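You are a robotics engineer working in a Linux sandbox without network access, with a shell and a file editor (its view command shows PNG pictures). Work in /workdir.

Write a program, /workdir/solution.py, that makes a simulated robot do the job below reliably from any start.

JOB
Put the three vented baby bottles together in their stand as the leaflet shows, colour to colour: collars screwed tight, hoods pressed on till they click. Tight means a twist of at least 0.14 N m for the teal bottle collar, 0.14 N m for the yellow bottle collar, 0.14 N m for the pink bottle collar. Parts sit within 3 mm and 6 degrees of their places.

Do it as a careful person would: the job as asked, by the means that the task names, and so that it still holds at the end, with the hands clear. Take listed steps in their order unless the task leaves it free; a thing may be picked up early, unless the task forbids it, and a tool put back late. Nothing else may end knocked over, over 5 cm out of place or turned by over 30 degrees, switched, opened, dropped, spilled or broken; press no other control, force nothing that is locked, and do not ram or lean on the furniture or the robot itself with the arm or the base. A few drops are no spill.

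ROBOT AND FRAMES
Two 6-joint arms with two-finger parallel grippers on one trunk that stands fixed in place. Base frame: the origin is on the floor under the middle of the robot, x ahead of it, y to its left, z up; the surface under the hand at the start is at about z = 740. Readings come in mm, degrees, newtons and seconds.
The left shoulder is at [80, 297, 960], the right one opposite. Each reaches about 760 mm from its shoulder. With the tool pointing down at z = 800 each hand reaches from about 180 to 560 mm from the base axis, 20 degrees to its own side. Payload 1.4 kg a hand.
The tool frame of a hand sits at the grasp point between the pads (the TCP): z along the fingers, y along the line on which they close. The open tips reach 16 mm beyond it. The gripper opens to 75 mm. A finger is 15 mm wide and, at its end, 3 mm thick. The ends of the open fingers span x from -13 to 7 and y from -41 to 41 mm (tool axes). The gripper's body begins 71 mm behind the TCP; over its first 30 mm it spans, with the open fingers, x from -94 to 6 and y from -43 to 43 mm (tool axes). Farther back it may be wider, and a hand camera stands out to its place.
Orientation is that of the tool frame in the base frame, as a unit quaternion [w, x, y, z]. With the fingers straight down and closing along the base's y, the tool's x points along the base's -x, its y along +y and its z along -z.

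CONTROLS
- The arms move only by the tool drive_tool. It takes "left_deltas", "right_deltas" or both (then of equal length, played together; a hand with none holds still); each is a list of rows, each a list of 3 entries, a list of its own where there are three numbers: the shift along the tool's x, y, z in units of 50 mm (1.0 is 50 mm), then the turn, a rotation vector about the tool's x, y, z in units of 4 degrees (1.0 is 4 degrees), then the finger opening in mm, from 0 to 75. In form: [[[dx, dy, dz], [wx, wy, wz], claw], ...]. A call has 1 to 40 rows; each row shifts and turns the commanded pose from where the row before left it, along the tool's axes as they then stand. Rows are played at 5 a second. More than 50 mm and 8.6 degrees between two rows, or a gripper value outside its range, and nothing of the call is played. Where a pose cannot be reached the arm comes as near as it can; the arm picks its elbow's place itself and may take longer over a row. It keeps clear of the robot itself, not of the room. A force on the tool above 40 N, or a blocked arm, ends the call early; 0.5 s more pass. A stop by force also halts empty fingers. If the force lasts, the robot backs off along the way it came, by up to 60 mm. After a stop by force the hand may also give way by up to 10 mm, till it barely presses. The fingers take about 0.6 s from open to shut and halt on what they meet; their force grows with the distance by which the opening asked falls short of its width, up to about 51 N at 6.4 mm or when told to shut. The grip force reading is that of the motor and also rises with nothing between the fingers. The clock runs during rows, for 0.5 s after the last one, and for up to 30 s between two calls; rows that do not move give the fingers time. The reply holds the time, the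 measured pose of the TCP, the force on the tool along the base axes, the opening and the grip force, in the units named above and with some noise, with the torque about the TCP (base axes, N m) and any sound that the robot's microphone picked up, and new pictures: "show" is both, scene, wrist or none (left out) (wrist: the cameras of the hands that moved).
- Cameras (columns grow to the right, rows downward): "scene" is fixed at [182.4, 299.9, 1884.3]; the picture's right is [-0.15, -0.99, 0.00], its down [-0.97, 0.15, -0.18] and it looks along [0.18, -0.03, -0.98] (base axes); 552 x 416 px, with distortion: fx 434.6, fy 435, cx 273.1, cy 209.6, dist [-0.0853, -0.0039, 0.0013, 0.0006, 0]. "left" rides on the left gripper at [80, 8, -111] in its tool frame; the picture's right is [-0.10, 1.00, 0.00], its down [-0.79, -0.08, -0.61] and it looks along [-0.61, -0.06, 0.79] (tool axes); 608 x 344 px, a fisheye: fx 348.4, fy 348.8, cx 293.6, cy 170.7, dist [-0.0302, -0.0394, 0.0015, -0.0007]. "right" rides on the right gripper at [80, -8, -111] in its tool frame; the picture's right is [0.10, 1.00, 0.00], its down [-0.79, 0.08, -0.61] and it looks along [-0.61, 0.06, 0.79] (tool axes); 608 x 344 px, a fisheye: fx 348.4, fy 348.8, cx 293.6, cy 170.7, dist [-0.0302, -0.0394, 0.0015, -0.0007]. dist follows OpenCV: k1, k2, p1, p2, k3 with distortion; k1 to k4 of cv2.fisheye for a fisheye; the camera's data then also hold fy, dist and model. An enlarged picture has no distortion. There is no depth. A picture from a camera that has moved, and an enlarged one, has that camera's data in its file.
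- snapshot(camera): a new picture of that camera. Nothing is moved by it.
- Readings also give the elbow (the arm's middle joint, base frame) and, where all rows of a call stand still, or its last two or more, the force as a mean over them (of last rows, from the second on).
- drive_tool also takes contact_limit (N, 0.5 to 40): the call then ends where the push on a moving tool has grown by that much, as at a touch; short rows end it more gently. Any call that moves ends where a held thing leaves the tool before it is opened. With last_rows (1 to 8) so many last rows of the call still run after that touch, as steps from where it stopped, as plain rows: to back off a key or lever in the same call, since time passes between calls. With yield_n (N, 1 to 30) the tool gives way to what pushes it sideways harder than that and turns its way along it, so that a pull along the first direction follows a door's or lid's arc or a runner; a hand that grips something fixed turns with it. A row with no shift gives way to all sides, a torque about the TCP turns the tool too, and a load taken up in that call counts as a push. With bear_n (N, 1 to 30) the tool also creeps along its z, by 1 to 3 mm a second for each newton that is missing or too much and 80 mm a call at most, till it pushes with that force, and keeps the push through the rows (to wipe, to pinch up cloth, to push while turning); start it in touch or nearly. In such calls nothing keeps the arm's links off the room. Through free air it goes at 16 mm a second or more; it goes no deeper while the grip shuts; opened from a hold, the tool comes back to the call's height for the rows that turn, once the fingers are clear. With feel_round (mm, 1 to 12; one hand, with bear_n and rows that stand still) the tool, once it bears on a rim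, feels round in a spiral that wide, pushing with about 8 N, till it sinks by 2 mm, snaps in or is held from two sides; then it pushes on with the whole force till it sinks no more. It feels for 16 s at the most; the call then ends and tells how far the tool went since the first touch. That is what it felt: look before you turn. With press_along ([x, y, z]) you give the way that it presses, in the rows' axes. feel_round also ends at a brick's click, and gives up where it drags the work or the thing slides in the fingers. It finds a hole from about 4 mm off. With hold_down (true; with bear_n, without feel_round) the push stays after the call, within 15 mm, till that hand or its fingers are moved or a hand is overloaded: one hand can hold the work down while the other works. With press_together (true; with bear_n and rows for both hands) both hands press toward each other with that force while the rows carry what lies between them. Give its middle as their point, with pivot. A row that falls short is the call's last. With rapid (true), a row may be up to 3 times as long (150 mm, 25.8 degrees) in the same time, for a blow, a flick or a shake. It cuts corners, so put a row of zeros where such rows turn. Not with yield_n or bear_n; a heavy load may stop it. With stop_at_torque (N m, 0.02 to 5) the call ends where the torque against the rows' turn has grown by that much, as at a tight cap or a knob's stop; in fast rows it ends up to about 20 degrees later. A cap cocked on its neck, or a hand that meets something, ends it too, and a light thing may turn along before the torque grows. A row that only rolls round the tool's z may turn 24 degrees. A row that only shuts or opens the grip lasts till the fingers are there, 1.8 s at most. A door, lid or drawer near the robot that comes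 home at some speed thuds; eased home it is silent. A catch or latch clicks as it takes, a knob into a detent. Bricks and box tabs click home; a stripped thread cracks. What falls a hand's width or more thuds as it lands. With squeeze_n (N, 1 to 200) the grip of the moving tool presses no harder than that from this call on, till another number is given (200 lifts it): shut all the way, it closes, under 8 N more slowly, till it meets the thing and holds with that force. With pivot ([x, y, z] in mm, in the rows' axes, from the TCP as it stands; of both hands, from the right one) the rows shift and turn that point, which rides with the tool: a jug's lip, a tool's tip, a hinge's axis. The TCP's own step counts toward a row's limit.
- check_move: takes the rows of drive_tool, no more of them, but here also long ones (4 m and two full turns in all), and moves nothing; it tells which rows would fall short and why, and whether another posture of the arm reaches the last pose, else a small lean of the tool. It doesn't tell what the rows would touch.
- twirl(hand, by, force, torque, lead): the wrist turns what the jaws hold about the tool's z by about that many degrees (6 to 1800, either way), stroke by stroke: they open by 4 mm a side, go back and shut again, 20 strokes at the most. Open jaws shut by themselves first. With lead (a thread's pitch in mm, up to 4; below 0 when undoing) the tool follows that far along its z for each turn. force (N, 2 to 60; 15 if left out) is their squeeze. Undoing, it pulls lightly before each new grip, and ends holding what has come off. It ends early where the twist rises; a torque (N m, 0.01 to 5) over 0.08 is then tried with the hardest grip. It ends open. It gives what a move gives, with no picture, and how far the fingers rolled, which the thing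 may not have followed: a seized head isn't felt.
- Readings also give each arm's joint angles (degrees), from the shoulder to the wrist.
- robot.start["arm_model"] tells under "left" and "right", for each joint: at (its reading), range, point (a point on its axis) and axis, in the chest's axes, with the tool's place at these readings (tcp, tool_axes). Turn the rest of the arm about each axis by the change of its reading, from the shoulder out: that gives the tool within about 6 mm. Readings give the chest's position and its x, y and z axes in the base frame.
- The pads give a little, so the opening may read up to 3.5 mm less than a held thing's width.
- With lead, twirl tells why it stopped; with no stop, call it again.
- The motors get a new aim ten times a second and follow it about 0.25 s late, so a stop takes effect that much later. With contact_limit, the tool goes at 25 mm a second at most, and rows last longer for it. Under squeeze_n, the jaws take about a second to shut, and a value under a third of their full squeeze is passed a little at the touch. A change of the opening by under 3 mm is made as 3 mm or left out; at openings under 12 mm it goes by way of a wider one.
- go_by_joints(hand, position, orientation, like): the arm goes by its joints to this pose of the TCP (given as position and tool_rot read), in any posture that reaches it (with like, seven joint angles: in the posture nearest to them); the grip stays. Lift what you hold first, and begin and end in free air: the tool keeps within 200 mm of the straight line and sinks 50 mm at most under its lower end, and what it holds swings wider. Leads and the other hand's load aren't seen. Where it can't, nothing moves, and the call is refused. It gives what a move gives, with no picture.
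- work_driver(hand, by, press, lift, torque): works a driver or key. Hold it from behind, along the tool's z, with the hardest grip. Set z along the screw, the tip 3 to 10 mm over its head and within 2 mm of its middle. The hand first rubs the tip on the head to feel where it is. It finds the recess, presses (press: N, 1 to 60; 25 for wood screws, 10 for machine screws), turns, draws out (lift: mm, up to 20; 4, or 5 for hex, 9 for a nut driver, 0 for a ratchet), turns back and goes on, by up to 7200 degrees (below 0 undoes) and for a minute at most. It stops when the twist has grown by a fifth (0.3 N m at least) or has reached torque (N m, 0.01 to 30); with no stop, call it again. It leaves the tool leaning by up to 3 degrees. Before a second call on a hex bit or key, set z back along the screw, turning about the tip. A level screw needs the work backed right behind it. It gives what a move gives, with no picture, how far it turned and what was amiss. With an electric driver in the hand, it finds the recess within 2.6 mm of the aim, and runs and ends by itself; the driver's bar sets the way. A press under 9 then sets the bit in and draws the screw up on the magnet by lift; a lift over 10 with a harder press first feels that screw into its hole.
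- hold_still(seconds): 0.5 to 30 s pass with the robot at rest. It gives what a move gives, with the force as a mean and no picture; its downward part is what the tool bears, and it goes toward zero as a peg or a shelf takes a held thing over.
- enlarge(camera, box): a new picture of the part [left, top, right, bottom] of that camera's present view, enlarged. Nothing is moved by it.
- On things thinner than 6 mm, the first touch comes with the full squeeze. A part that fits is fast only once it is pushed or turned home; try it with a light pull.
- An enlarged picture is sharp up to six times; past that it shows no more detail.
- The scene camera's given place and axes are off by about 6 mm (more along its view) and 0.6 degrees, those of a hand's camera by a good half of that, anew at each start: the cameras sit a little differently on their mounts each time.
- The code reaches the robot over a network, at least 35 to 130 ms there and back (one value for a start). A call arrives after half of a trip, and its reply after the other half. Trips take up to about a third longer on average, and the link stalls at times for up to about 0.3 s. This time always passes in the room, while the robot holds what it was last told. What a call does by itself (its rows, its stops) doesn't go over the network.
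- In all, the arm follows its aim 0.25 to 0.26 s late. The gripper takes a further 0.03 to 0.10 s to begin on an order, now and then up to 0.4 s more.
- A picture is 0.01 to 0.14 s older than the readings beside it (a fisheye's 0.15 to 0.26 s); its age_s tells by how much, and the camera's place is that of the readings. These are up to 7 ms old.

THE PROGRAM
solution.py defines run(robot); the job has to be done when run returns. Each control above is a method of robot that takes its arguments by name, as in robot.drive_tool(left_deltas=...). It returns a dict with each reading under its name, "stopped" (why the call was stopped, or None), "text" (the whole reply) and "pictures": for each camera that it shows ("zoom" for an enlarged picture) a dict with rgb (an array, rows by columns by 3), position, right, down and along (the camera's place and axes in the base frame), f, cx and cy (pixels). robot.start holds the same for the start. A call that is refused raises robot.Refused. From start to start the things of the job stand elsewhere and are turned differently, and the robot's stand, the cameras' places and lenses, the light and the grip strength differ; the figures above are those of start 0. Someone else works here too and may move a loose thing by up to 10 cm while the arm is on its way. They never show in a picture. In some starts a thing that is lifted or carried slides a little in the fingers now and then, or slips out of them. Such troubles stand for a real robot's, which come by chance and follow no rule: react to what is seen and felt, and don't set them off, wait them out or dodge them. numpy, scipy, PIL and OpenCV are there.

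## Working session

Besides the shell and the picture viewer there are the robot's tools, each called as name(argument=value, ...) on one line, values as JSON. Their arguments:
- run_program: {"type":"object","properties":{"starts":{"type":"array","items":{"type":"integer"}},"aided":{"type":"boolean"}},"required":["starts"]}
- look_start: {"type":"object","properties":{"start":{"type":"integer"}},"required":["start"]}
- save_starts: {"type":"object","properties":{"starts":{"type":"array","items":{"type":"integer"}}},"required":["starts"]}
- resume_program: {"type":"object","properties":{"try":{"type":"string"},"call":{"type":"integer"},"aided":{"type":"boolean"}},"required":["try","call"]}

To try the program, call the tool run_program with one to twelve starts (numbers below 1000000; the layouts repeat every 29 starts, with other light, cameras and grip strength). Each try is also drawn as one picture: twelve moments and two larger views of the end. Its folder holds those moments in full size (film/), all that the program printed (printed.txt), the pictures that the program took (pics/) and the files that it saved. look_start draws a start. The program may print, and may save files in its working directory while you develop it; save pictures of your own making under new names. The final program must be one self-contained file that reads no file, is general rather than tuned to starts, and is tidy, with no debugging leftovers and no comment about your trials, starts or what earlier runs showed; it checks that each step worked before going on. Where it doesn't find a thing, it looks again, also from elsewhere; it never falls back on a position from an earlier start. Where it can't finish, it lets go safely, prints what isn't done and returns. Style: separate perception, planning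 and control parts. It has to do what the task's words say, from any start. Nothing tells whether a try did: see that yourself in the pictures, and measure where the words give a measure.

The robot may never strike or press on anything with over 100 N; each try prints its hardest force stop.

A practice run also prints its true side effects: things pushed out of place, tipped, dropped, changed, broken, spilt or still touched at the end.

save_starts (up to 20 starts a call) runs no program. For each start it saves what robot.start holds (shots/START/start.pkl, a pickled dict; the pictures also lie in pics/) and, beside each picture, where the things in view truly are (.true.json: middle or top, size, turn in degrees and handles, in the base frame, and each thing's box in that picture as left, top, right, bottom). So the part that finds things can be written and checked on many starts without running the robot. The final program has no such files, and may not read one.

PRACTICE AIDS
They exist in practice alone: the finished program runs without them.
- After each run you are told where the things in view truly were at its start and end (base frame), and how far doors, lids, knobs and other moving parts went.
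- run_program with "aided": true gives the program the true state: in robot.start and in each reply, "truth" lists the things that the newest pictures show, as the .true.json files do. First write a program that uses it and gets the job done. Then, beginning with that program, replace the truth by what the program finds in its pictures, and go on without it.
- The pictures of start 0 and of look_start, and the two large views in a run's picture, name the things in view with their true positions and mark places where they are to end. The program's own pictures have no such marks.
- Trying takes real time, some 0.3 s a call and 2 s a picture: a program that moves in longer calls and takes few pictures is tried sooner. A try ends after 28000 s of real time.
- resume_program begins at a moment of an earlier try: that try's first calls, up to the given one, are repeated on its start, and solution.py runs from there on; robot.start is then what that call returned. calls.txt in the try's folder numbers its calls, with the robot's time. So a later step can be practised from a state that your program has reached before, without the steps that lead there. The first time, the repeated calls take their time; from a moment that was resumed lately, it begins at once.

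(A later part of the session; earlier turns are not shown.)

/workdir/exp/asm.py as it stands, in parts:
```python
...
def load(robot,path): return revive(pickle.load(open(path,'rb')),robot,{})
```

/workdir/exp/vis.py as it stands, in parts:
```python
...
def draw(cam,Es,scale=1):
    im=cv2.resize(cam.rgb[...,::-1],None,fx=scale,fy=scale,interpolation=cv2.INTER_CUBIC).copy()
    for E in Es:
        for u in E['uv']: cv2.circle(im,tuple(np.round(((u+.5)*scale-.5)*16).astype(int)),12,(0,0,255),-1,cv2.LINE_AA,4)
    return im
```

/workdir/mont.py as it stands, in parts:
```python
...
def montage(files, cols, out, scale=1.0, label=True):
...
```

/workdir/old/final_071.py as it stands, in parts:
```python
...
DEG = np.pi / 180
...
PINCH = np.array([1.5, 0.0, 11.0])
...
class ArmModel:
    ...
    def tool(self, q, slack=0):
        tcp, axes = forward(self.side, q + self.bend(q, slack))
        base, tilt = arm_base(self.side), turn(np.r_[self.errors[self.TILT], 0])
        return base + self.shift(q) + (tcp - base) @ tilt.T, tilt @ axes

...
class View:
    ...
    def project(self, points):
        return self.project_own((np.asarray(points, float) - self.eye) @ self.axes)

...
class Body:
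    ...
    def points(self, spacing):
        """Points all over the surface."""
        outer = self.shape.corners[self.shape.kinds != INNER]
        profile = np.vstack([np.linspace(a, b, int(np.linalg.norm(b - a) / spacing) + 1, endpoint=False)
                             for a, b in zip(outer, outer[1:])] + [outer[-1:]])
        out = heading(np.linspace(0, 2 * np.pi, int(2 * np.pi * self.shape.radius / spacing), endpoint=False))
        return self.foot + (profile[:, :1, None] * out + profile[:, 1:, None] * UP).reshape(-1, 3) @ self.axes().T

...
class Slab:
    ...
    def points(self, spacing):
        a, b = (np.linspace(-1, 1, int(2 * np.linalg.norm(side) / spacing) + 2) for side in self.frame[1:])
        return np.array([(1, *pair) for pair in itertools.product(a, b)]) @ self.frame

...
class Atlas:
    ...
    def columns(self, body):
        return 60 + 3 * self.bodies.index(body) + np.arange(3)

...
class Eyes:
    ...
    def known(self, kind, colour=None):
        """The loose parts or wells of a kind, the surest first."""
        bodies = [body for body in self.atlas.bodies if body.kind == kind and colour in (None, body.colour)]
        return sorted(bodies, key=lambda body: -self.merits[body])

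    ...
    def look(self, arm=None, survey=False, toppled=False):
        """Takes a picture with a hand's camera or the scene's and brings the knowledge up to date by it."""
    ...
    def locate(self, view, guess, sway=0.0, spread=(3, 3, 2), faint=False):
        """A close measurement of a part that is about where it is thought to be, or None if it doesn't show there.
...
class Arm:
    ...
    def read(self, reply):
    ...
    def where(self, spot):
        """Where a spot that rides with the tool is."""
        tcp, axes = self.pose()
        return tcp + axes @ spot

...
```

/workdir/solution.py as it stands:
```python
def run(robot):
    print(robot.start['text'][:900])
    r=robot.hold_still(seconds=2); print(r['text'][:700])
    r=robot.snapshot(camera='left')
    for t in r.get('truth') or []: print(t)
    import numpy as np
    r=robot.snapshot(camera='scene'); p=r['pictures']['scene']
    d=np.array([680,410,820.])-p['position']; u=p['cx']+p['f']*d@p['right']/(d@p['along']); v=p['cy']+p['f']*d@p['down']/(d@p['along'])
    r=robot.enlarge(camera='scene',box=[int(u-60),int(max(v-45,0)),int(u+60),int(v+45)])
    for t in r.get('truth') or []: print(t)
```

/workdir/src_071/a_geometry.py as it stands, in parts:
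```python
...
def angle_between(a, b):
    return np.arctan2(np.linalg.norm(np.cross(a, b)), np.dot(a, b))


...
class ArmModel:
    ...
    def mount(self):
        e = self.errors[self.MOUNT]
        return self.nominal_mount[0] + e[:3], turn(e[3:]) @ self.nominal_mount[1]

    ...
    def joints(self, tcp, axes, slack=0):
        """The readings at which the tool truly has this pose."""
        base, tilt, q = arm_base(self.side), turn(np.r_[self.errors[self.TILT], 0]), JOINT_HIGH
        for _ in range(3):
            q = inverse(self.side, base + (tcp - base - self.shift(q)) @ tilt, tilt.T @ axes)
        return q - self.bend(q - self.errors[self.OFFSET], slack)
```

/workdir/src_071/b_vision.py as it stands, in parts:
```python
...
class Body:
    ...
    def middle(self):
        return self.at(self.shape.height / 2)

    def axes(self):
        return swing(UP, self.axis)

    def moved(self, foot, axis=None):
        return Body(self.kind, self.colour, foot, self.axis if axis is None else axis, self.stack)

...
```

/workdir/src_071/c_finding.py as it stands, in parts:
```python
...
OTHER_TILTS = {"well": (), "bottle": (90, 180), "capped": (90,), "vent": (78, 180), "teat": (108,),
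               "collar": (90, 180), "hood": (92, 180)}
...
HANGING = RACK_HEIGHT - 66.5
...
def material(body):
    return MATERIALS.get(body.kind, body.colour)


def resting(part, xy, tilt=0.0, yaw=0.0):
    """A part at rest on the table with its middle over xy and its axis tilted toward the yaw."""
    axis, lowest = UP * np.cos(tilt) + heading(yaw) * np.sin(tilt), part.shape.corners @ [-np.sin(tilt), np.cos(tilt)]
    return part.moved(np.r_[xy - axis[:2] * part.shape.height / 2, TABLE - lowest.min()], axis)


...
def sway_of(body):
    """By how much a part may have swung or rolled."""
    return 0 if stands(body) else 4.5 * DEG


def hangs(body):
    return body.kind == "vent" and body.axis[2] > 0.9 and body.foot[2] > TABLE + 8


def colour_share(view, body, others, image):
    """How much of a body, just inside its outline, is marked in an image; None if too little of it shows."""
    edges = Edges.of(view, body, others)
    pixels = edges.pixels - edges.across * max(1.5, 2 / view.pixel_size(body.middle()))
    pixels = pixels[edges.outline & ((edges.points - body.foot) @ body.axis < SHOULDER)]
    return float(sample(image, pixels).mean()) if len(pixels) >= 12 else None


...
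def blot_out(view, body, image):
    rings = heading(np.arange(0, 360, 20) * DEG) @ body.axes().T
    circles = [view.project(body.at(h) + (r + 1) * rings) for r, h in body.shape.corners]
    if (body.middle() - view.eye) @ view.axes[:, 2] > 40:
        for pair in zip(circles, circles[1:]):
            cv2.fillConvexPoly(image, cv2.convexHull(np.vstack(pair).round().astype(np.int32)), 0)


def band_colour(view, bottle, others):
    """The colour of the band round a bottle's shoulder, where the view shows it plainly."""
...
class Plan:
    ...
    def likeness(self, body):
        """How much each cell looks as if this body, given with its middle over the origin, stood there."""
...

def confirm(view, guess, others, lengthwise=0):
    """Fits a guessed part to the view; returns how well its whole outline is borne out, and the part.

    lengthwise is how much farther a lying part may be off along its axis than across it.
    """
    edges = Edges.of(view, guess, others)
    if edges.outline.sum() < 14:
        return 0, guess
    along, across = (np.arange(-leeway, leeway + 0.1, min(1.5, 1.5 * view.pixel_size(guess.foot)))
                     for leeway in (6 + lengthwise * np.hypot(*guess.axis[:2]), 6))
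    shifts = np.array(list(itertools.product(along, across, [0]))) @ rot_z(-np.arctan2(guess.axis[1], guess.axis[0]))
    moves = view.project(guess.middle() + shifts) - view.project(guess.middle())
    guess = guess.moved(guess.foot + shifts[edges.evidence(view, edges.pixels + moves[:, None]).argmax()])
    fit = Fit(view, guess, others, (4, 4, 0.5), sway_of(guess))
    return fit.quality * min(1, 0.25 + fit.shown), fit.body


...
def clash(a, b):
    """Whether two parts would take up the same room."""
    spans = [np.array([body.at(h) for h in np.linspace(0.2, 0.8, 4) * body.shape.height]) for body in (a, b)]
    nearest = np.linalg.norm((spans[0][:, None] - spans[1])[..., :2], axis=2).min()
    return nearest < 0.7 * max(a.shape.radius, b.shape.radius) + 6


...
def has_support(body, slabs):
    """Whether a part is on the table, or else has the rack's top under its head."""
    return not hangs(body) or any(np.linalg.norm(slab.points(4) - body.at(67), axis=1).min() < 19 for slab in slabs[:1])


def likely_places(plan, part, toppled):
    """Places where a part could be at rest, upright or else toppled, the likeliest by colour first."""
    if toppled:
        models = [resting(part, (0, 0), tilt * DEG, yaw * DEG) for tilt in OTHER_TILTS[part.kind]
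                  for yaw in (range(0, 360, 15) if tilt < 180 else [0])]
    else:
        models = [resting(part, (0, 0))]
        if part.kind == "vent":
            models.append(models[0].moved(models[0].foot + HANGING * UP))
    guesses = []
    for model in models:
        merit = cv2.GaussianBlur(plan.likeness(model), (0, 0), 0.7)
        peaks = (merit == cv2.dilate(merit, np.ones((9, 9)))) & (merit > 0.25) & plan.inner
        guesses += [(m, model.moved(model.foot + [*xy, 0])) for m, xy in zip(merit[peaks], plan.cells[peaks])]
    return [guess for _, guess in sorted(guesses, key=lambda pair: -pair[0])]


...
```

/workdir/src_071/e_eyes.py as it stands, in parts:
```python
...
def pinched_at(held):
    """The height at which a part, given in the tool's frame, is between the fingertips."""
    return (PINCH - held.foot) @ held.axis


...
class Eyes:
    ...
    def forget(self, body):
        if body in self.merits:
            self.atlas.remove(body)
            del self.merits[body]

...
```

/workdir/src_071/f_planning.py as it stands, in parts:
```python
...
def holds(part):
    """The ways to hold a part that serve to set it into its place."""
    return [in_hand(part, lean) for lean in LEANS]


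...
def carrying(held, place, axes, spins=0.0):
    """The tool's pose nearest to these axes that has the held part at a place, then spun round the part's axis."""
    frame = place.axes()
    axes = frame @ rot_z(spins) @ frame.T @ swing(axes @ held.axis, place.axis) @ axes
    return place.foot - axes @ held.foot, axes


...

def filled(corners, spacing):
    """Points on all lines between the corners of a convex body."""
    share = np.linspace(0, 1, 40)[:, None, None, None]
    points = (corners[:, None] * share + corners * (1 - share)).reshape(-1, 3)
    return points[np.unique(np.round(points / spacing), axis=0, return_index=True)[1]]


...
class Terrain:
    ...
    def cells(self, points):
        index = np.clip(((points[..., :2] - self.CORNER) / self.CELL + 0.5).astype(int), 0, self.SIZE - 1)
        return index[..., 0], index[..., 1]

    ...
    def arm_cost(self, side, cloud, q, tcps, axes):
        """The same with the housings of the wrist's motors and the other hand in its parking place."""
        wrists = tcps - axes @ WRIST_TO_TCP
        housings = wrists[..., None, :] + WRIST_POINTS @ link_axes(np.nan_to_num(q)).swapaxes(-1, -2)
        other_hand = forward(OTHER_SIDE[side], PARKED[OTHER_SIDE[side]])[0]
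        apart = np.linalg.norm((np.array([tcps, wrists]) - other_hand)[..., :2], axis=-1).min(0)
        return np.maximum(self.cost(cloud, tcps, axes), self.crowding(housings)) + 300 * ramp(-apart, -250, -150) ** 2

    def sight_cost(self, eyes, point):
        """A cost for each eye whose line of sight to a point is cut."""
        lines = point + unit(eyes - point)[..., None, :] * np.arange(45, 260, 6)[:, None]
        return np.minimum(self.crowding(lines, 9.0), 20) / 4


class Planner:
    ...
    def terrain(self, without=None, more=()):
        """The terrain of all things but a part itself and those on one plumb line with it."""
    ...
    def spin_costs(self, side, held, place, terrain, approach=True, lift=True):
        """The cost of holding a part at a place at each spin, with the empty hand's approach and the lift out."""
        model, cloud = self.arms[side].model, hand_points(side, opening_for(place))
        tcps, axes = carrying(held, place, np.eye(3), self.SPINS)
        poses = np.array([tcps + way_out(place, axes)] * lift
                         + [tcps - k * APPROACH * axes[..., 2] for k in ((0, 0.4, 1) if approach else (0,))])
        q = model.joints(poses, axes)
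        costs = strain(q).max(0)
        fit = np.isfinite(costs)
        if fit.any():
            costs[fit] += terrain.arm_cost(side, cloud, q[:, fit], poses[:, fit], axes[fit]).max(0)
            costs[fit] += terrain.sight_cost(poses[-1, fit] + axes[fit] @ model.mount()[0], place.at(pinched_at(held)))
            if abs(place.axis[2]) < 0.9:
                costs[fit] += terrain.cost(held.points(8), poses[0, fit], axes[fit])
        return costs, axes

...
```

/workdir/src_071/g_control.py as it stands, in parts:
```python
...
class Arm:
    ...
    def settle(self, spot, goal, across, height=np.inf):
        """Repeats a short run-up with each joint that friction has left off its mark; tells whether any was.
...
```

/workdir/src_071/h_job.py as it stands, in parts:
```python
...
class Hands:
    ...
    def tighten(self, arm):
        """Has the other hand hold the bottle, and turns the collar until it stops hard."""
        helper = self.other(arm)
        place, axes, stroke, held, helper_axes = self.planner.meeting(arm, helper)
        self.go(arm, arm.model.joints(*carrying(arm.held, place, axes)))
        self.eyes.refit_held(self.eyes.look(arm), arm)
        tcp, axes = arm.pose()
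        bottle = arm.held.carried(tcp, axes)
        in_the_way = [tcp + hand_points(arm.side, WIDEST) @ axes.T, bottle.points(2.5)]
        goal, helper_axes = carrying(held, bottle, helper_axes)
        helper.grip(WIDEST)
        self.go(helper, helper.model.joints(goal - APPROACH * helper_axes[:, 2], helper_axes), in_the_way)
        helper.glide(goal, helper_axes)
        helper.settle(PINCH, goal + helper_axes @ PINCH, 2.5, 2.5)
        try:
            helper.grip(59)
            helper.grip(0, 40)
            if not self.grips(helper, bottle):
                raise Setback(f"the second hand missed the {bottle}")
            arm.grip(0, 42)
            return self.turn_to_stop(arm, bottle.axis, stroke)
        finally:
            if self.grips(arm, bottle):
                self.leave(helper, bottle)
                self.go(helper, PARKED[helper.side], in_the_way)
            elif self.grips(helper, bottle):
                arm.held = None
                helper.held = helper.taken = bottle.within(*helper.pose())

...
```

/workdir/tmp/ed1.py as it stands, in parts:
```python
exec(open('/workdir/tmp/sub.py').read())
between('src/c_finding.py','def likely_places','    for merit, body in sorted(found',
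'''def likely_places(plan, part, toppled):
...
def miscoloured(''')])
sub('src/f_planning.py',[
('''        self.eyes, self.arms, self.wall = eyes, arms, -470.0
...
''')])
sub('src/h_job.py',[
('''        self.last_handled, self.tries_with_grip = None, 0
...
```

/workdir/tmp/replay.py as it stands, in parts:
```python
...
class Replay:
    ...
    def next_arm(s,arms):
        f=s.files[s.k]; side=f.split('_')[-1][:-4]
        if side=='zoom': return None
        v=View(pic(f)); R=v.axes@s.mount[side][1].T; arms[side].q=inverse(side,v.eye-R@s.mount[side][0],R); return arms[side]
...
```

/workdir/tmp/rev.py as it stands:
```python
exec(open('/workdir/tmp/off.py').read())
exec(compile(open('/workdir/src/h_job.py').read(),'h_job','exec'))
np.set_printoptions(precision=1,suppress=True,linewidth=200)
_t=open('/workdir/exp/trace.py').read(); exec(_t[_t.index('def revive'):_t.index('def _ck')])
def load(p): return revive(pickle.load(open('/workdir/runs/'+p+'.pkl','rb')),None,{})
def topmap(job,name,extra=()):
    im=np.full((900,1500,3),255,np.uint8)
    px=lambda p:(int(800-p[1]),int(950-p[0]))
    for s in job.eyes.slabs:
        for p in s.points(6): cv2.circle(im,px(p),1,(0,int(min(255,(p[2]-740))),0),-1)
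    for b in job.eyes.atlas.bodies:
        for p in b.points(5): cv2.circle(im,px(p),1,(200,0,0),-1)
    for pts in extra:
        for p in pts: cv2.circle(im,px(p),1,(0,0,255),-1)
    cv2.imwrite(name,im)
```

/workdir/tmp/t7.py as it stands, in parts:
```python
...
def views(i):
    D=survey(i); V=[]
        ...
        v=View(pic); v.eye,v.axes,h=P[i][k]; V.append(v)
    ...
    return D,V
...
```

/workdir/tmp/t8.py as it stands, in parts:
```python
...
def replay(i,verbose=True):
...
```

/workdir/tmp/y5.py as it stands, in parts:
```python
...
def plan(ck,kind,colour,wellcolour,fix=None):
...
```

View /workdir/tmp/a.png

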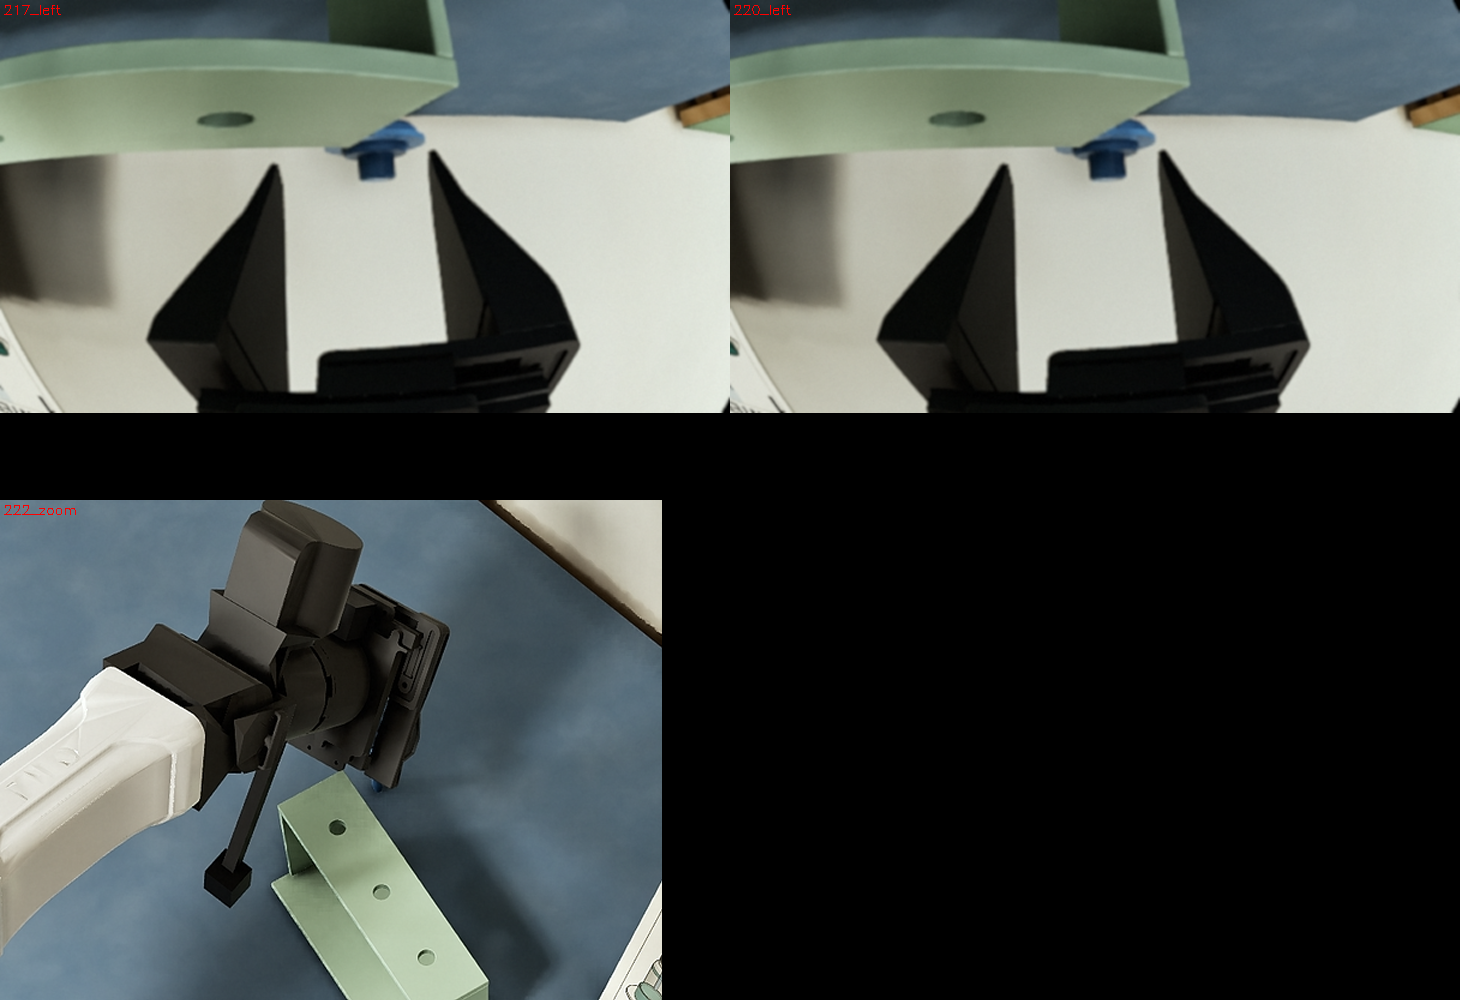

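```bash
cd /workdir && cp old/final_071.py solution.py && cat > tmp/f1.py <<'EOF'
exec(open('/workdir/tmp/replay.py').read())
run='073_start215059'; job=load(run+'/ck0175'); R=Replay(run); E=job.eyes; E.robot=R
calls=[l.split() for l in open(f'runs/{run}/calls.txt')]
R.k=sum(1 for c in calls[:175] if c[-1] in('snapshot','enlarge'))
v=[b for b in E.known('vent')][0]; print(v.foot,E.merits[v]); arm=job.rig.arms['left']
q183=np.array([9.5,64.6,49.3,12.3,-3.6,-0.5])*DEG
def show():
    t,a=arm.model.tool(q183); c=E.atlas.columns(v); print(' pinch183',t+a@PINCH,'vent',v.foot,'sd',np.sqrt(np.diag(E.atlas.covariance)[c]),'off',arm.model.errors[:6]/DEG,'shift',arm.model.errors[16:19],'mount',arm.model.errors[21:24])
show()
for k in range(3):
    a=R.next_arm(job.rig.arms); print(R.files[R.k],a.q/DEG); view=E.look(a); print(' conf',E.confirmed,'pinch',a.where(PINCH)); show()
    s=E.locate(view,v); print(' loc',s and s.foot)
    im=draw(view,[v],1.5)
    for sl in E.slabs[:4]:
        for p in view.project(sl.points(8)): cv2.circle(im,tuple((p*1.5).astype(int)),1,(255,0,255),-1)
    cv2.imwrite(f'tmp/o{k}.png',im)
montage([f'tmp/o{k}.png' for k in range(3)],2,'tmp/a.png',0.85)
EOF
python3 tmp/f1.py
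```

```text
[725.1 429.8 739.9] 19.713249623775482
 pinch183 [723.3 427.2 824.9] vent [725.1 429.8 739.9] sd [5.9 5.7 0.3] off [ 0.9 -0.1  0.2  4.4  2.4 -0.4] shift [11.3  5.3 -3.5] mount [ 2.9 -0.2  0.2]
/workdir/runs/073_start215059/pics/210_left.png [ 8.6 42.1 58.4 43.  -3.2 -0.7]
 conf [vent] pinch [604.5 394.2 929.3]
 pinch183 [723.8 426.4 825.7] vent [725.1 429.8 739.8] sd [5.9 5.7 0.3] off [ 0.8 -0.1  0.2  4.4  2.4 -0.5] shift [11.3  5.4 -3.4] mount [ 2.9 -0.2  0.2]
 loc [724.8 430.6 739.3]
/workdir/runs/073_start215059/pics/213_left.png [ 9.4 44.9 74.1  6.3 -3.5 -0.2]
 conf [] pinch [671.6 414.6 879.3]
 pinch183 [723.8 426.4 825.7] vent [725.1 429.8 739.8] sd [5.9 5.7 0.3] off [ 0.8 -0.1  0.2  4.4  2.4 -0.5] shift [11.3  5.4 -3.4] mount [ 2.9 -0.2  0.2]
 loc [722.  428.2 738.5]
/workdir/runs/073_start215059/pics/216_left.png [ 9.6 64.1 50.4 11.6 -3.4 -0.5]
 conf [] pinch [723.1 424.6 824.7]
 pinch183 [723.8 426.4 825.7] vent [725.1 429.8 739.8] sd [5.9 5.7 0.3] off [ 0.8 -0.1  0.2  4.4  2.4 -0.5] shift [11.3  5.4 -3.4] mount [ 2.9 -0.2  0.2]
 loc [733.8 435.2 737.6]
```

View /workdir/tmp/a.png

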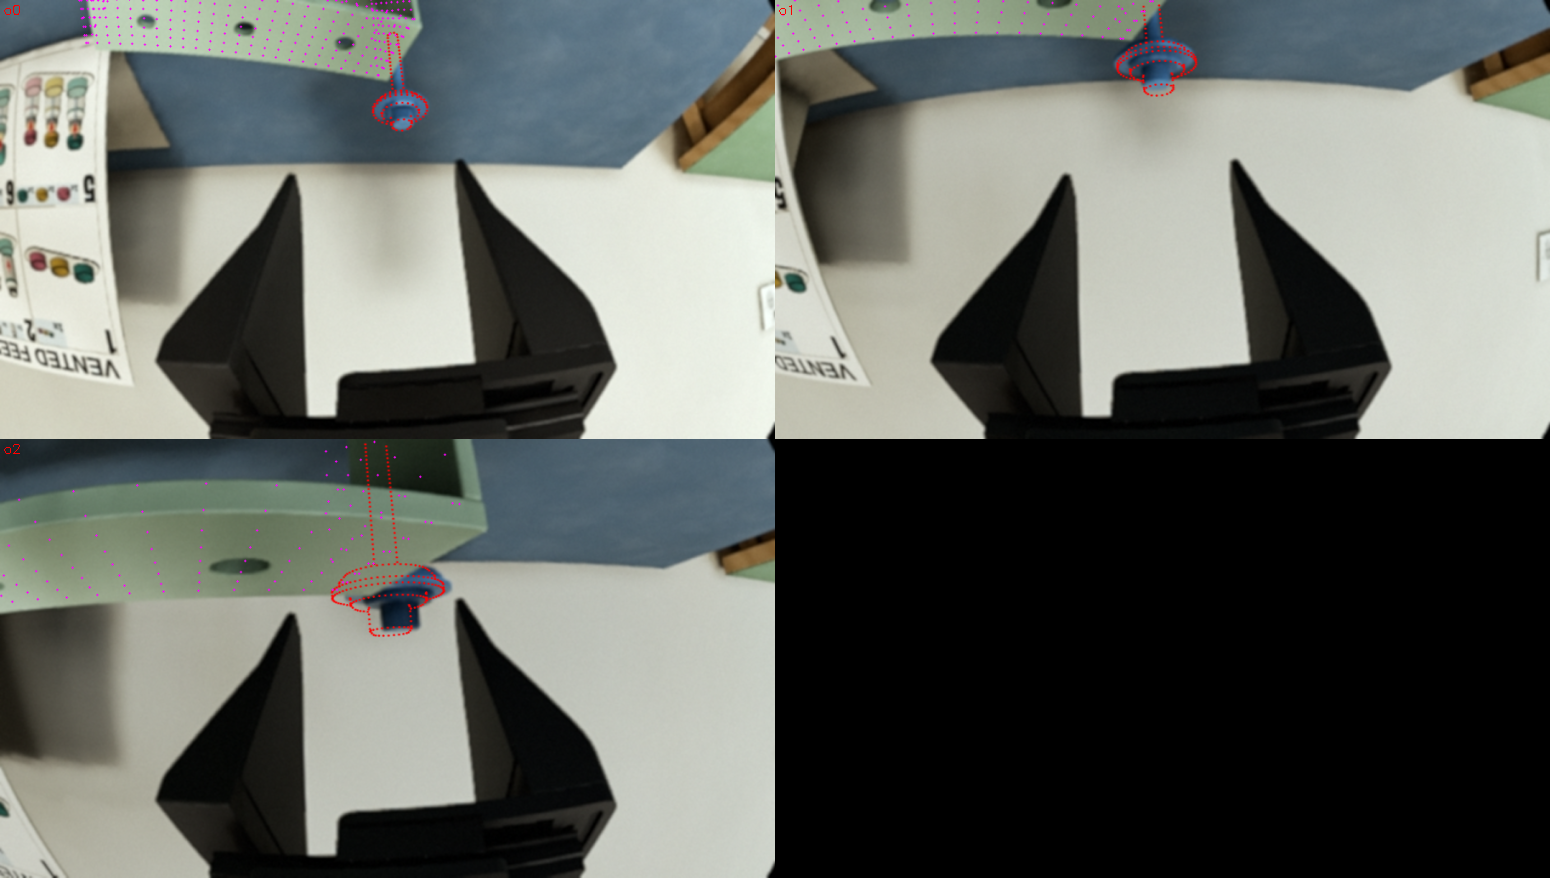

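```bash
cd /workdir && cat > tmp/f2.py <<'EOF'
exec(open('/workdir/tmp/replay.py').read())
run='073_start215059'; job=load(run+'/ck0175'); E=job.eyes; P=job.planner
v=E.known('vent')[0]; T=P.terrain(v); m=P.arms['left'].model
for lean,held in zip(LEANS,holds(v)):
    c,ax=P.spin_costs('left',held,v,T)
    for k in np.where(c<60)[0]:
        tcp,a=carrying(held,v,ax[k]); q=m.joints(tcp,a); out=[]
        for back in (75,0):
            eye=tcp-back*a[:,2]+a@m.mount()[0]
            out+=[float(T.sight_cost(eye[None],v.at(h))[0]) for h in (86,70,43)]
        print('lean %.0f az %.0f cost %.1f'%(lean/DEG,np.arctan2(a[1,2],a[0,2])/DEG,c[k]),q/DEG,np.array(out))
EOF
python3 tmp/f2.py; python3 - <<'EOF'
L=[l.split() for l in open('/workdir/runs/072_start556906/calls.txt')]
import glob
F=sorted(int(f.split('/')[-1].split('_')[0]) for f in glob.glob('/workdir/runs/072_start556906/pics/*.png') if '/000_' not in f); k=0; t0=0; o=[]
for c in L:
    if c[-1]!='drive_tool':
        if 813<=F[k]<=939: print(o,'\n call',c[0],'pic',F[k])
        k+=1; o=[]
    else: o.append(round(float(c[1])-t0,1))
    t0=float(c[1])
EOF
ls runs/072_start556906/film; grep -h -A8 TIGHTEN runs/05*/log.txt | grep settle | head -30
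```

```text
lean 49 az 0 cost 2.0 [11.9 66.  45.9 14.4  7.1  9. ] [0.1 0.1 0.2 0.2 0.2 0.2]
lean 49 az -6 cost 3.5 [12.9 68.3 41.2 18.  12.4 13.9] [0.  0.1 0.1 0.1 0.1 0.1]
lean 49 az -12 cost 10.3 [13.9 72.8 31.6 24.5 17.5 19. ] [0. 0. 0. 0. 0. 0.]
lean 49 az 30 cost 4.7 [  6.5  69.4  38.8  19.7 -19.5 -14.8] [0.1 0.6 5.  0.6 5.  5. ]
lean 49 az 24 cost 2.4 [  7.5  66.6  44.7  15.4 -14.3  -9.9] [0.1 0.6 5.  0.6 5.  5. ]
lean 49 az 18 cost 1.3 [ 8.6 65.2 47.7 13.  -9.  -5.1] [0.1 0.6 5.  0.6 4.  5. ]
lean 49 az 12 cost 1.0 [ 9.7 64.6 48.9 12.1 -3.6 -0.4] [0.1 0.6 5.  0.2 1.5 5. ]
lean 49 az 6 cost 1.1 [10.8 64.9 48.3 12.6  1.8  4.3] [0.1 0.2 1.5 0.2 0.6 4. ]
lean 52 az 0 cost 0.5 [12.1 62.4 55.1  5.9  7.7  8.6] [0.1 0.2 0.2 0.2 0.2 0.2]
lean 52 az -6 cost 0.8 [13.2 63.7 52.2  8.5 13.3 13.3] [0.1 0.1 0.1 0.1 0.1 0.1]
lean 52 az -12 cost 1.9 [14.3 66.4 46.5 13.1 18.7 18.2] [0. 0. 0. 0. 0. 0.]
lean 52 az -18 cost 6.0 [15.3 71.3 36.3 20.5 23.9 23.3] [0. 0. 0. 0. 0. 0.]
lean 52 az 42 cost 16.5 [  4.1  74.2  30.3  24.6 -31.  -24.4] [0.1 0.6 5.  0.6 5.  5. ]
lean 52 az 36 cost 4.8 [  5.1  67.7  43.9  15.1 -25.9 -19.1] [0.1 0.6 5.  0.6 5.  5. ]
lean 52 az 30 cost 3.1 [  6.2  64.5  50.7   9.8 -20.5 -14.1] [0.1 1.5 5.  0.6 5.  5. ]
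lean 52 az 24 cost 0.7 [  7.3  62.8  54.2   6.7 -15.   -9.4] [0.1 1.5 5.  0.6 5.  5. ]
lean 52 az 18 cost 0.2 [ 8.5 61.9 56.2  4.8 -9.4 -4.8] [0.1 1.5 5.  0.6 5.  5. ]
lean 52 az 12 cost 0.2 [ 9.7 61.5 57.   4.1 -3.7 -0.3] [0.1 0.6 5.  0.6 4.  5. ]
lean 52 az 6 cost 0.4 [10.9 61.7 56.6  4.5  2.   4.1] [0.1 0.2 4.  0.6 1.5 5. ]
lean 55 az 0 cost 0.4 [12.2 60.3 61.3 -1.3  8.3  8.2] [0.1 0.2 0.2 0.2 0.2 0.2]
lean 55 az -6 cost 0.5 [13.5 61.4 58.8  1.1 14.1 12.6] [0.1 0.1 0.1 0.1 0.1 0.1]
lean 55 az -12 cost 0.6 [14.7 63.2 54.9  4.8 19.9 17.3] [0. 0. 0. 0. 0. 0.]
lean 55 az -18 cost 2.3 [15.7 66.4 48.1 10.6 25.4 22.3] [0. 0. 0. 0. 0. 0.]
lean 55 az -24 cost 7.5 [16.7 72.5 35.2 20.2 30.6 27.7] [0. 0. 0. 0. 0. 0.]
lean 55 az 42 cost 52.7 [  3.7  68.   44.9  13.2 -32.6 -23.2] [0.2 1.5 5.  1.5 5.  5. ]
lean 55 az 36 cost 50.9 [  4.7  64.2  53.    6.5 -27.1 -18.1] [0.2 1.5 5.  1.5 5.  5. ]
lean 55 az 30 cost 2.7 [  5.9  62.1  57.5   2.3 -21.5 -13.3] [0.2 1.5 5.  1.5 5.  5. ]
lean 55 az 24 cost 0.6 [  7.1  60.7  60.5  -0.5 -15.7  -8.8] [0.2 4.  5.  1.5 5.  5. ]
lean 55 az 18 cost 0.3 [ 8.3 59.9 62.3 -2.3 -9.7 -4.5] [0.2 1.5 5.  1.5 5.  5. ]
lean 55 az 12 cost 0.3 [ 9.6 59.5 63.  -3.  -3.7 -0.3] [0.2 0.6 5.  1.5 5.  5. ]
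lean 55 az 6 cost 0.5 [11.  59.7 62.7 -2.7  2.3  3.9] [0.2 0.6 5.  1.5 5.  5. ]
lean 64 az -0 cost 0.5 [ 12.7  57.2  75.  -21.    9.8   6.7] [0.6 0.2 0.2 0.2 0.2 0.2]
lean 64 az -6 cost 1.1 [ 14.2  58.1  72.8 -18.7  16.5  10.3] [0.1 0.1 0.1 0.1 0.1 0.1]
lean 64 az -12 cost 1.2 [ 15.7  59.6  69.5 -15.4  23.1  14.1] [0. 0. 0. 0. 0. 0.]
lean 64 az -18 cost 1.4 [ 17.   61.5  65.  -10.8  29.4  18.3] [0. 0. 0. 0. 0. 0.]
lean 64 az -24 cost 1.7 [18.1 64.2 58.9 -4.6 35.5 23. ] [0. 0. 0. 0. 0. 0.]
lean 64 az -30 cost 2.6 [19.2 68.6 49.2  4.3 41.2 28.4] [0. 0. 0. 0. 0. 0.]
lean 64 az 30 cost 3.1 [  5.   58.7  71.7 -17.7 -24.1 -10.6] [0.6 5.  5.  5.  5.  5. ]
lean 64 az 24 cost 1.0 [  6.5  57.6  74.3 -20.3 -17.4  -6.9] [0.6 5.  5.  5.  5.  5. ]
lean 64 az 18 cost 0.9 [  8.   56.9  75.9 -21.9 -10.7  -3.4] [0.6 5.  5.  5.  5.  5. ]
lean 64 az 12 cost 0.8 [  9.6  56.6  76.5 -22.5  -3.8  -0.1] [0.6 5.  5.  5.  5.  5. ]
lean 64 az 6 cost 0.8 [ 11.2  56.7  76.2 -22.2   3.    3.3] [0.6 5.  4.  4.  5.  5. ]
[3.2, 2.4] 
 call 751 pic 813
[1.6, 1.2, 2.4, 6.7] 
 call 756 pic 818
[1.4, 6.2, 2.9, 1.4, 1.3, 1.0, 1.7, 2.0, 1.9, 2.0, 1.9, 1.4, 1.2, 2.9, 6.2, 5.7] 
 call 773 pic 835
[3.5] 
 call 775 pic 838
[2.0] 
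 call 777 pic 840
[2.6] 
 call 779 pic 842
[2.4, 2.1] 
 call 782 pic 845
[1.4, 3.0] 
 call 785 pic 848
[12.2] 
 call 787 pic 850
[1.2, 3.0] 
 call 790 pic 853
[3.3, 2.4, 2.3] 
 call 794 pic 857
[1.3, 1.4, 2.2, 5.2] 
 call 799 pic 862
[2.8] 
 call 801 pic 864
[2.4, 1.2, 2.9, 6.2] 
 call 806 pic 869
[1.2, 4.5] 
 call 809 pic 872
[3.2, 2.4] 
 call 812 pic 875
[1.4, 1.2, 2.2, 4.7] 
 call 817 pic 880
[1.5, 5.9, 3.0, 2.4, 0.9, 5.9, 2.6] 
 call 825 pic 889
[1.4, 6.5, 3.0, 2.4, 0.9, 5.9, 2.7] 
 call 833 pic 897
[1.4, 6.4, 2.9, 2.4, 0.9, 5.9, 2.6] 
 call 841 pic 905
[1.4, 6.1, 3.0, 2.4, 0.9, 5.9, 2.6] 
 call 849 pic 913
[1.4, 6.4, 2.9, 2.4, 0.9, 5.9, 2.6] 
 call 857 pic 922
[1.4, 5.5, 3.0, 1.8, 1.2, 0.9, 2.0, 1.9, 2.0, 1.9, 2.0, 1.4, 1.1, 3.0, 6.5, 5.5] 
 call 874 pic 939
00_0s.png
01_61s.png
02_122s.png
03_194s.png
04_306s.png
05_481s.png
06_739s.png
07_912s.png
08_1127s.png
09_1391s.png
10_1714s.png
11_2090s.png
#382 792s   settle x1 step mm [ 0.3 -1.  -0.2]
#461 1022s   settle x3 step mm [-1.2 -0.6  0.1]
#484 1044s   settle x1 step mm [-0.5  0.2  0.2]
#341 675s   settle x1 step mm [-0.2 -1.   0.1]
#434 918s   settle x1 step mm [0.8 1.2 1. ]
#333 657s   settle x1 step mm [-0.9  0.8 -1.4]
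#458 925s   settle x1 step mm [1.7 0.2 1.9]
#603 1234s   settle x1 step mm [ 1.5  1.1 -0.3]
#490 1063s   settle x1 step mm [ 0.3  1.8 -0.4]
#526 1098s   settle x1 step mm [ 0.8 -1.4 -0.2]
#640 1362s   settle x2 step mm [ 0.5  0.4 -1.1]
#375 772s   settle x1 step mm [-1.7  0.5  0.6]
#350 696s   settle x1 step mm [ 0.8 -1.7 -0.1]
```

```bash
cd /workdir && diff -r src src_071 && python3 - <<'EOF'
def sub(f,a,b):
    s=open(f).read(); assert s.count(a)==1,(f,a,s.count(a)); open(f,'w').write(s.replace(a,b))
f='src/f_planning.py'
sub(f,'''        if fit.any():
            costs[fit] += terrain.arm_cost(side, cloud, q[:, fit], poses[:, fit], axes[fit]).max(0)
            costs[fit] += terrain.sight_cost(poses[-1, fit] + axes[fit] @ model.mount()[0], place.at(pinched_at(held)))
''','''        if fit.any():
            costs[fit] += terrain.arm_cost(side, cloud, q[:, fit], poses[:, fit], axes[fit]).max(0)
            costs[fit] += terrain.sight_cost(poses[-1, fit] + axes[fit] @ model.mount()[0], to_be_seen(held, place))
''')
sub(f,'''def filled(corners, spacing):''','''def to_be_seen(held, place):
    """The point down to which the hand's camera has to see a part: the pinch, and on the table the middle too."""
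    return place.at(min(pinched_at(held), place.shape.height / (2 if place.foot[2] < TABLE + 4 else 1)))


def filled(corners, spacing):''')
f='src/h_job.py'
sub(f,'''        helper.settle(PINCH, goal + helper_axes @ PINCH, 2.5, 2.5)
''','''        with contextlib.suppress(Setback):  # the grip itself will tell whether the hand is near enough
            helper.settle(PINCH, goal + helper_axes @ PINCH, 2.5, 2.5)
''')
f='src/c_finding.py'
sub(f,'''def confirm(view, guess, others, lengthwise=0):
    """Fits a guessed part to the view; returns how well its whole outline is borne out, and the part.

    lengthwise is how much farther a lying part may be off along its axis than across it.
''','''def confirm(view, guess, others, lengthwise=0, upward=0.5):
    """Fits a guessed part to the view; returns how well its whole outline is borne out, and the part.

    lengthwise is how much farther a lying part may be off along its axis than across it; upward, how far in height.
''')
sub(f,"fit = Fit(view, guess, others, (4, 4, 0.5), sway_of(guess))","fit = Fit(view, guess, others, (4, 4, upward), sway_of(guess))")
s=open(f).read(); i=s.index('def likely_places')
s=s[:i]+'''def is_propped(body, props):
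    """Whether one of these points on other things lies close under the raised half of a tilted part."""
    upper_end = body.axis * np.sign(body.axis[2])
    along = (props - body.middle()) @ upper_end
    aside = props - body.middle() - along[:, None] * upper_end
    return ((along > -10) & (along < body.shape.height / 2 + 10) & (aside[:, 2] < 0)
            & (np.linalg.norm(aside, axis=1) < body.shape.radius + 10)).any()


def upright(part):
    standing = resting(part, (0, 0))
    return [standing, standing.moved(standing.foot + HANGING * UP)] if part.kind == "vent" else [standing]


def tilted(part, tilts):
    return [resting(part, (0, 0), tilt * DEG, yaw) for tilt in tilts
            for yaw in np.linspace(0, 2 * np.pi, min(int(25 * np.sin(tilt * DEG)) + 1, 24), endpoint=False)]


def fallen(part):
    return tilted(part, OTHER_TILTS[part.kind])


def leaning(part):
    return tilted(part, [tilt for tilt in range(15, 180, 15) if abs(tilt - OTHER_TILTS[part.kind][0]) > 8])


def likely_places(plan, models):
    """Places where a part could be at rest like one of these models, the likeliest by colour first."""
    guesses = []
    for model in models:
        merit = cv2.GaussianBlur(plan.likeness(model), (0, 0), 0.7)
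        peaks = (merit == cv2.dilate(merit, np.ones((9, 9)))) & (merit > 0.25) & plan.inner
        guesses += [(m, model.moved(model.foot + [*xy, 0])) for m, xy in zip(merit[peaks], plan.cells[peaks])]
    return [guess for _, guess in sorted(guesses, key=lambda pair: -pair[0])]


def sightings(plan, part, manner, known, slabs):
    """Fits, with their merits, of a part that is upright, fallen or leaning on another thing."""
    view, others, leans = plan.views[0], known + slabs, manner is leaning
    props = np.vstack([np.zeros(3), *(thing.points(6) for thing in others if leans)])
    guesses = (guess for guess in likely_places(plan, manner(part)) if (not leans or is_propped(guess, props))
               and has_support(guess, slabs) and not any(clash(guess, body) for body in known))
    needs_band = manner is not upright and material(part) == "white"
    for guess in itertools.islice(guesses, 36 if manner is not upright else 6 if part.colour else 16):
        merit, body = confirm(view, guess, others, part.shape.height / 5, 3 if leans else 0.5)
        if merit - 0.1 * leans > 0.62 and (not needs_band or band_colour(view, body, others)):
            yield merit - 0.1 * leans, body


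def find_parts(plan, wanted, known, slabs, toppled_too=False):
    """Parts like the wanted ones that a view shows besides the known ones, with their merits."""
    view, maps, found, parts = plan.views[0], plan.maps[0], [], {}
    for body in known:
        blot_out(view, body, maps[material(body)])
    for part, manner in itertools.product(wanted, (upright, fallen, leaning) if toppled_too else (upright,)):
        found += sightings(plan, part, manner, known, slabs)
    for merit, body in sorted(found, key=lambda pair: -pair[0] - 0.1 * hangs(pair[1])):
        if not any(clash(body, other) for other in (*parts, *known)):
            if (colour_share(view, body, [*parts, *known, *slabs], maps[material(body)]) or 0) > 0.55:
                parts[body] = merit
                blot_out(view, body, maps[material(body)])
    return parts
'''
open(f,'w').write(s)
EOF
ls runs/073_start551312/ck*; grep -n "PICK" runs/073_start551312/log.txt | head -4
cat > tmp/f3.py <<'EOF'
exec(open('/workdir/tmp/replay.py').read())
ck=sorted(glob.glob('runs/073_start551312/ck*'))[2][5:-4]
run='072_start551312'; R=Replay(run)
_s=sightings
def sightings(plan,part,manner,*a):
    t=time.time(); r=list(_s(plan,part,manner,*a)); print('   ',manner.__name__,'%.1fs'%(time.time()-t),[(round(m,2),b.middle().round().tolist(),int(angle_between(b.axis,UP)/DEG)) for m,b in sorted(r,key=lambda p:-p[0])[:3]]); return r
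ims=[]
for n in (117,119,122,124,132,139,142,144):
    job=load(ck); E=job.eyes; E.robot=R; R.start=pickle.load(open('runs/073_start551312/start.pkl','rb'))
    for b in E.known('bottle'): E.forget(b)
    R.k=[i for i,f in enumerate(R.files) if '/%03d_'%n in f][0]
    a=R.next_arm(job.rig.arms); print(n)
    if a: a.gap=50
    view=E.look(a,toppled=True); print('  ->',[(b,b.middle(),b.axis,round(E.merits[b],2)) for b in E.known('bottle')])
    if a: ims.append(draw(view,E.known('bottle')))
montage(ims[:6],3,'tmp/a.png',0.85)
EOF
python3 tmp/f3.py
```

```text
runs/073_start551312/ck0030.pkl
runs/073_start551312/ck0057.pkl
runs/073_start551312/ck0085.pkl
runs/073_start551312/ck0110.pkl
runs/073_start551312/ck0135.pkl
runs/073_start551312/ck0160.pkl
runs/073_start551312/ck0185.pkl
3:#30 69s  PICK Move(0 left teal bottle@[344.2 435.6 740.1] lean15 )
20:#57 122s  PICK Move(0 left yellow bottle@[438.6 203.2 740. ] lean8 )
37:#85 175s  PICK Move(0 left pink bottle@[445.3 298.6 740. ] lean8 )
51:#110 221s  PICK Move(0 left vent@[509.2 164.  740.1] lean15 )
117
    upright 0.5s []
    fallen 2.7s []
    leaning 23.1s [(0.84, [485.0, 294.0, 796.0], 39), (0.82, [484.0, 294.0, 797.0], 39), (0.82, [485.0, 294.0, 795.0], 40)]
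  -> [(pink bottle, array([484.6, 294.4, 795.9]), array([ 0.6, -0. ,  0.8]), 0.84)]
119
    upright 0.5s []
    fallen 2.8s []
    leaning 23.6s [(0.68, [487.0, 293.0, 792.0], 50)]
  -> [(teal bottle, array([486.4, 293.2, 792.6]), array([ 0.8, -0.1,  0.6]), 0.68)]
122
    upright 0.5s []
    fallen 2.4s []
    leaning 22.3s []
  -> []
124
    upright 0.6s []
    fallen 2.6s []
    leaning 22.6s [(0.77, [485.0, 296.0, 794.0], 40), (0.75, [484.0, 296.0, 797.0], 39)]
  -> [(pink bottle, array([484.6, 296. , 793.8]), array([ 0.6, -0. ,  0.8]), 0.77)]
132
    upright 0.5s []
    fallen 2.4s []
    leaning 21.4s [(0.84, [484.0, 295.0, 797.0], 39), (0.81, [485.0, 295.0, 795.0], 40)]
  -> [(pink bottle, array([484.5, 294.8, 796.6]), array([ 0.6, -0. ,  0.8]), 0.84)]
139
    upright 0.5s []
    fallen 2.4s []
    leaning 21.5s []
  -> [(bottle, array([298.6,  94.9, 799.9]), array([-0.2,  0.3,  0.9]), 0.9)]
142
    upright 0.5s []
    fallen 2.4s []
    leaning 22.8s []
  -> []
144
    upright 0.5s []
    fallen 2.6s []
    leaning 22.5s []
  -> []
```

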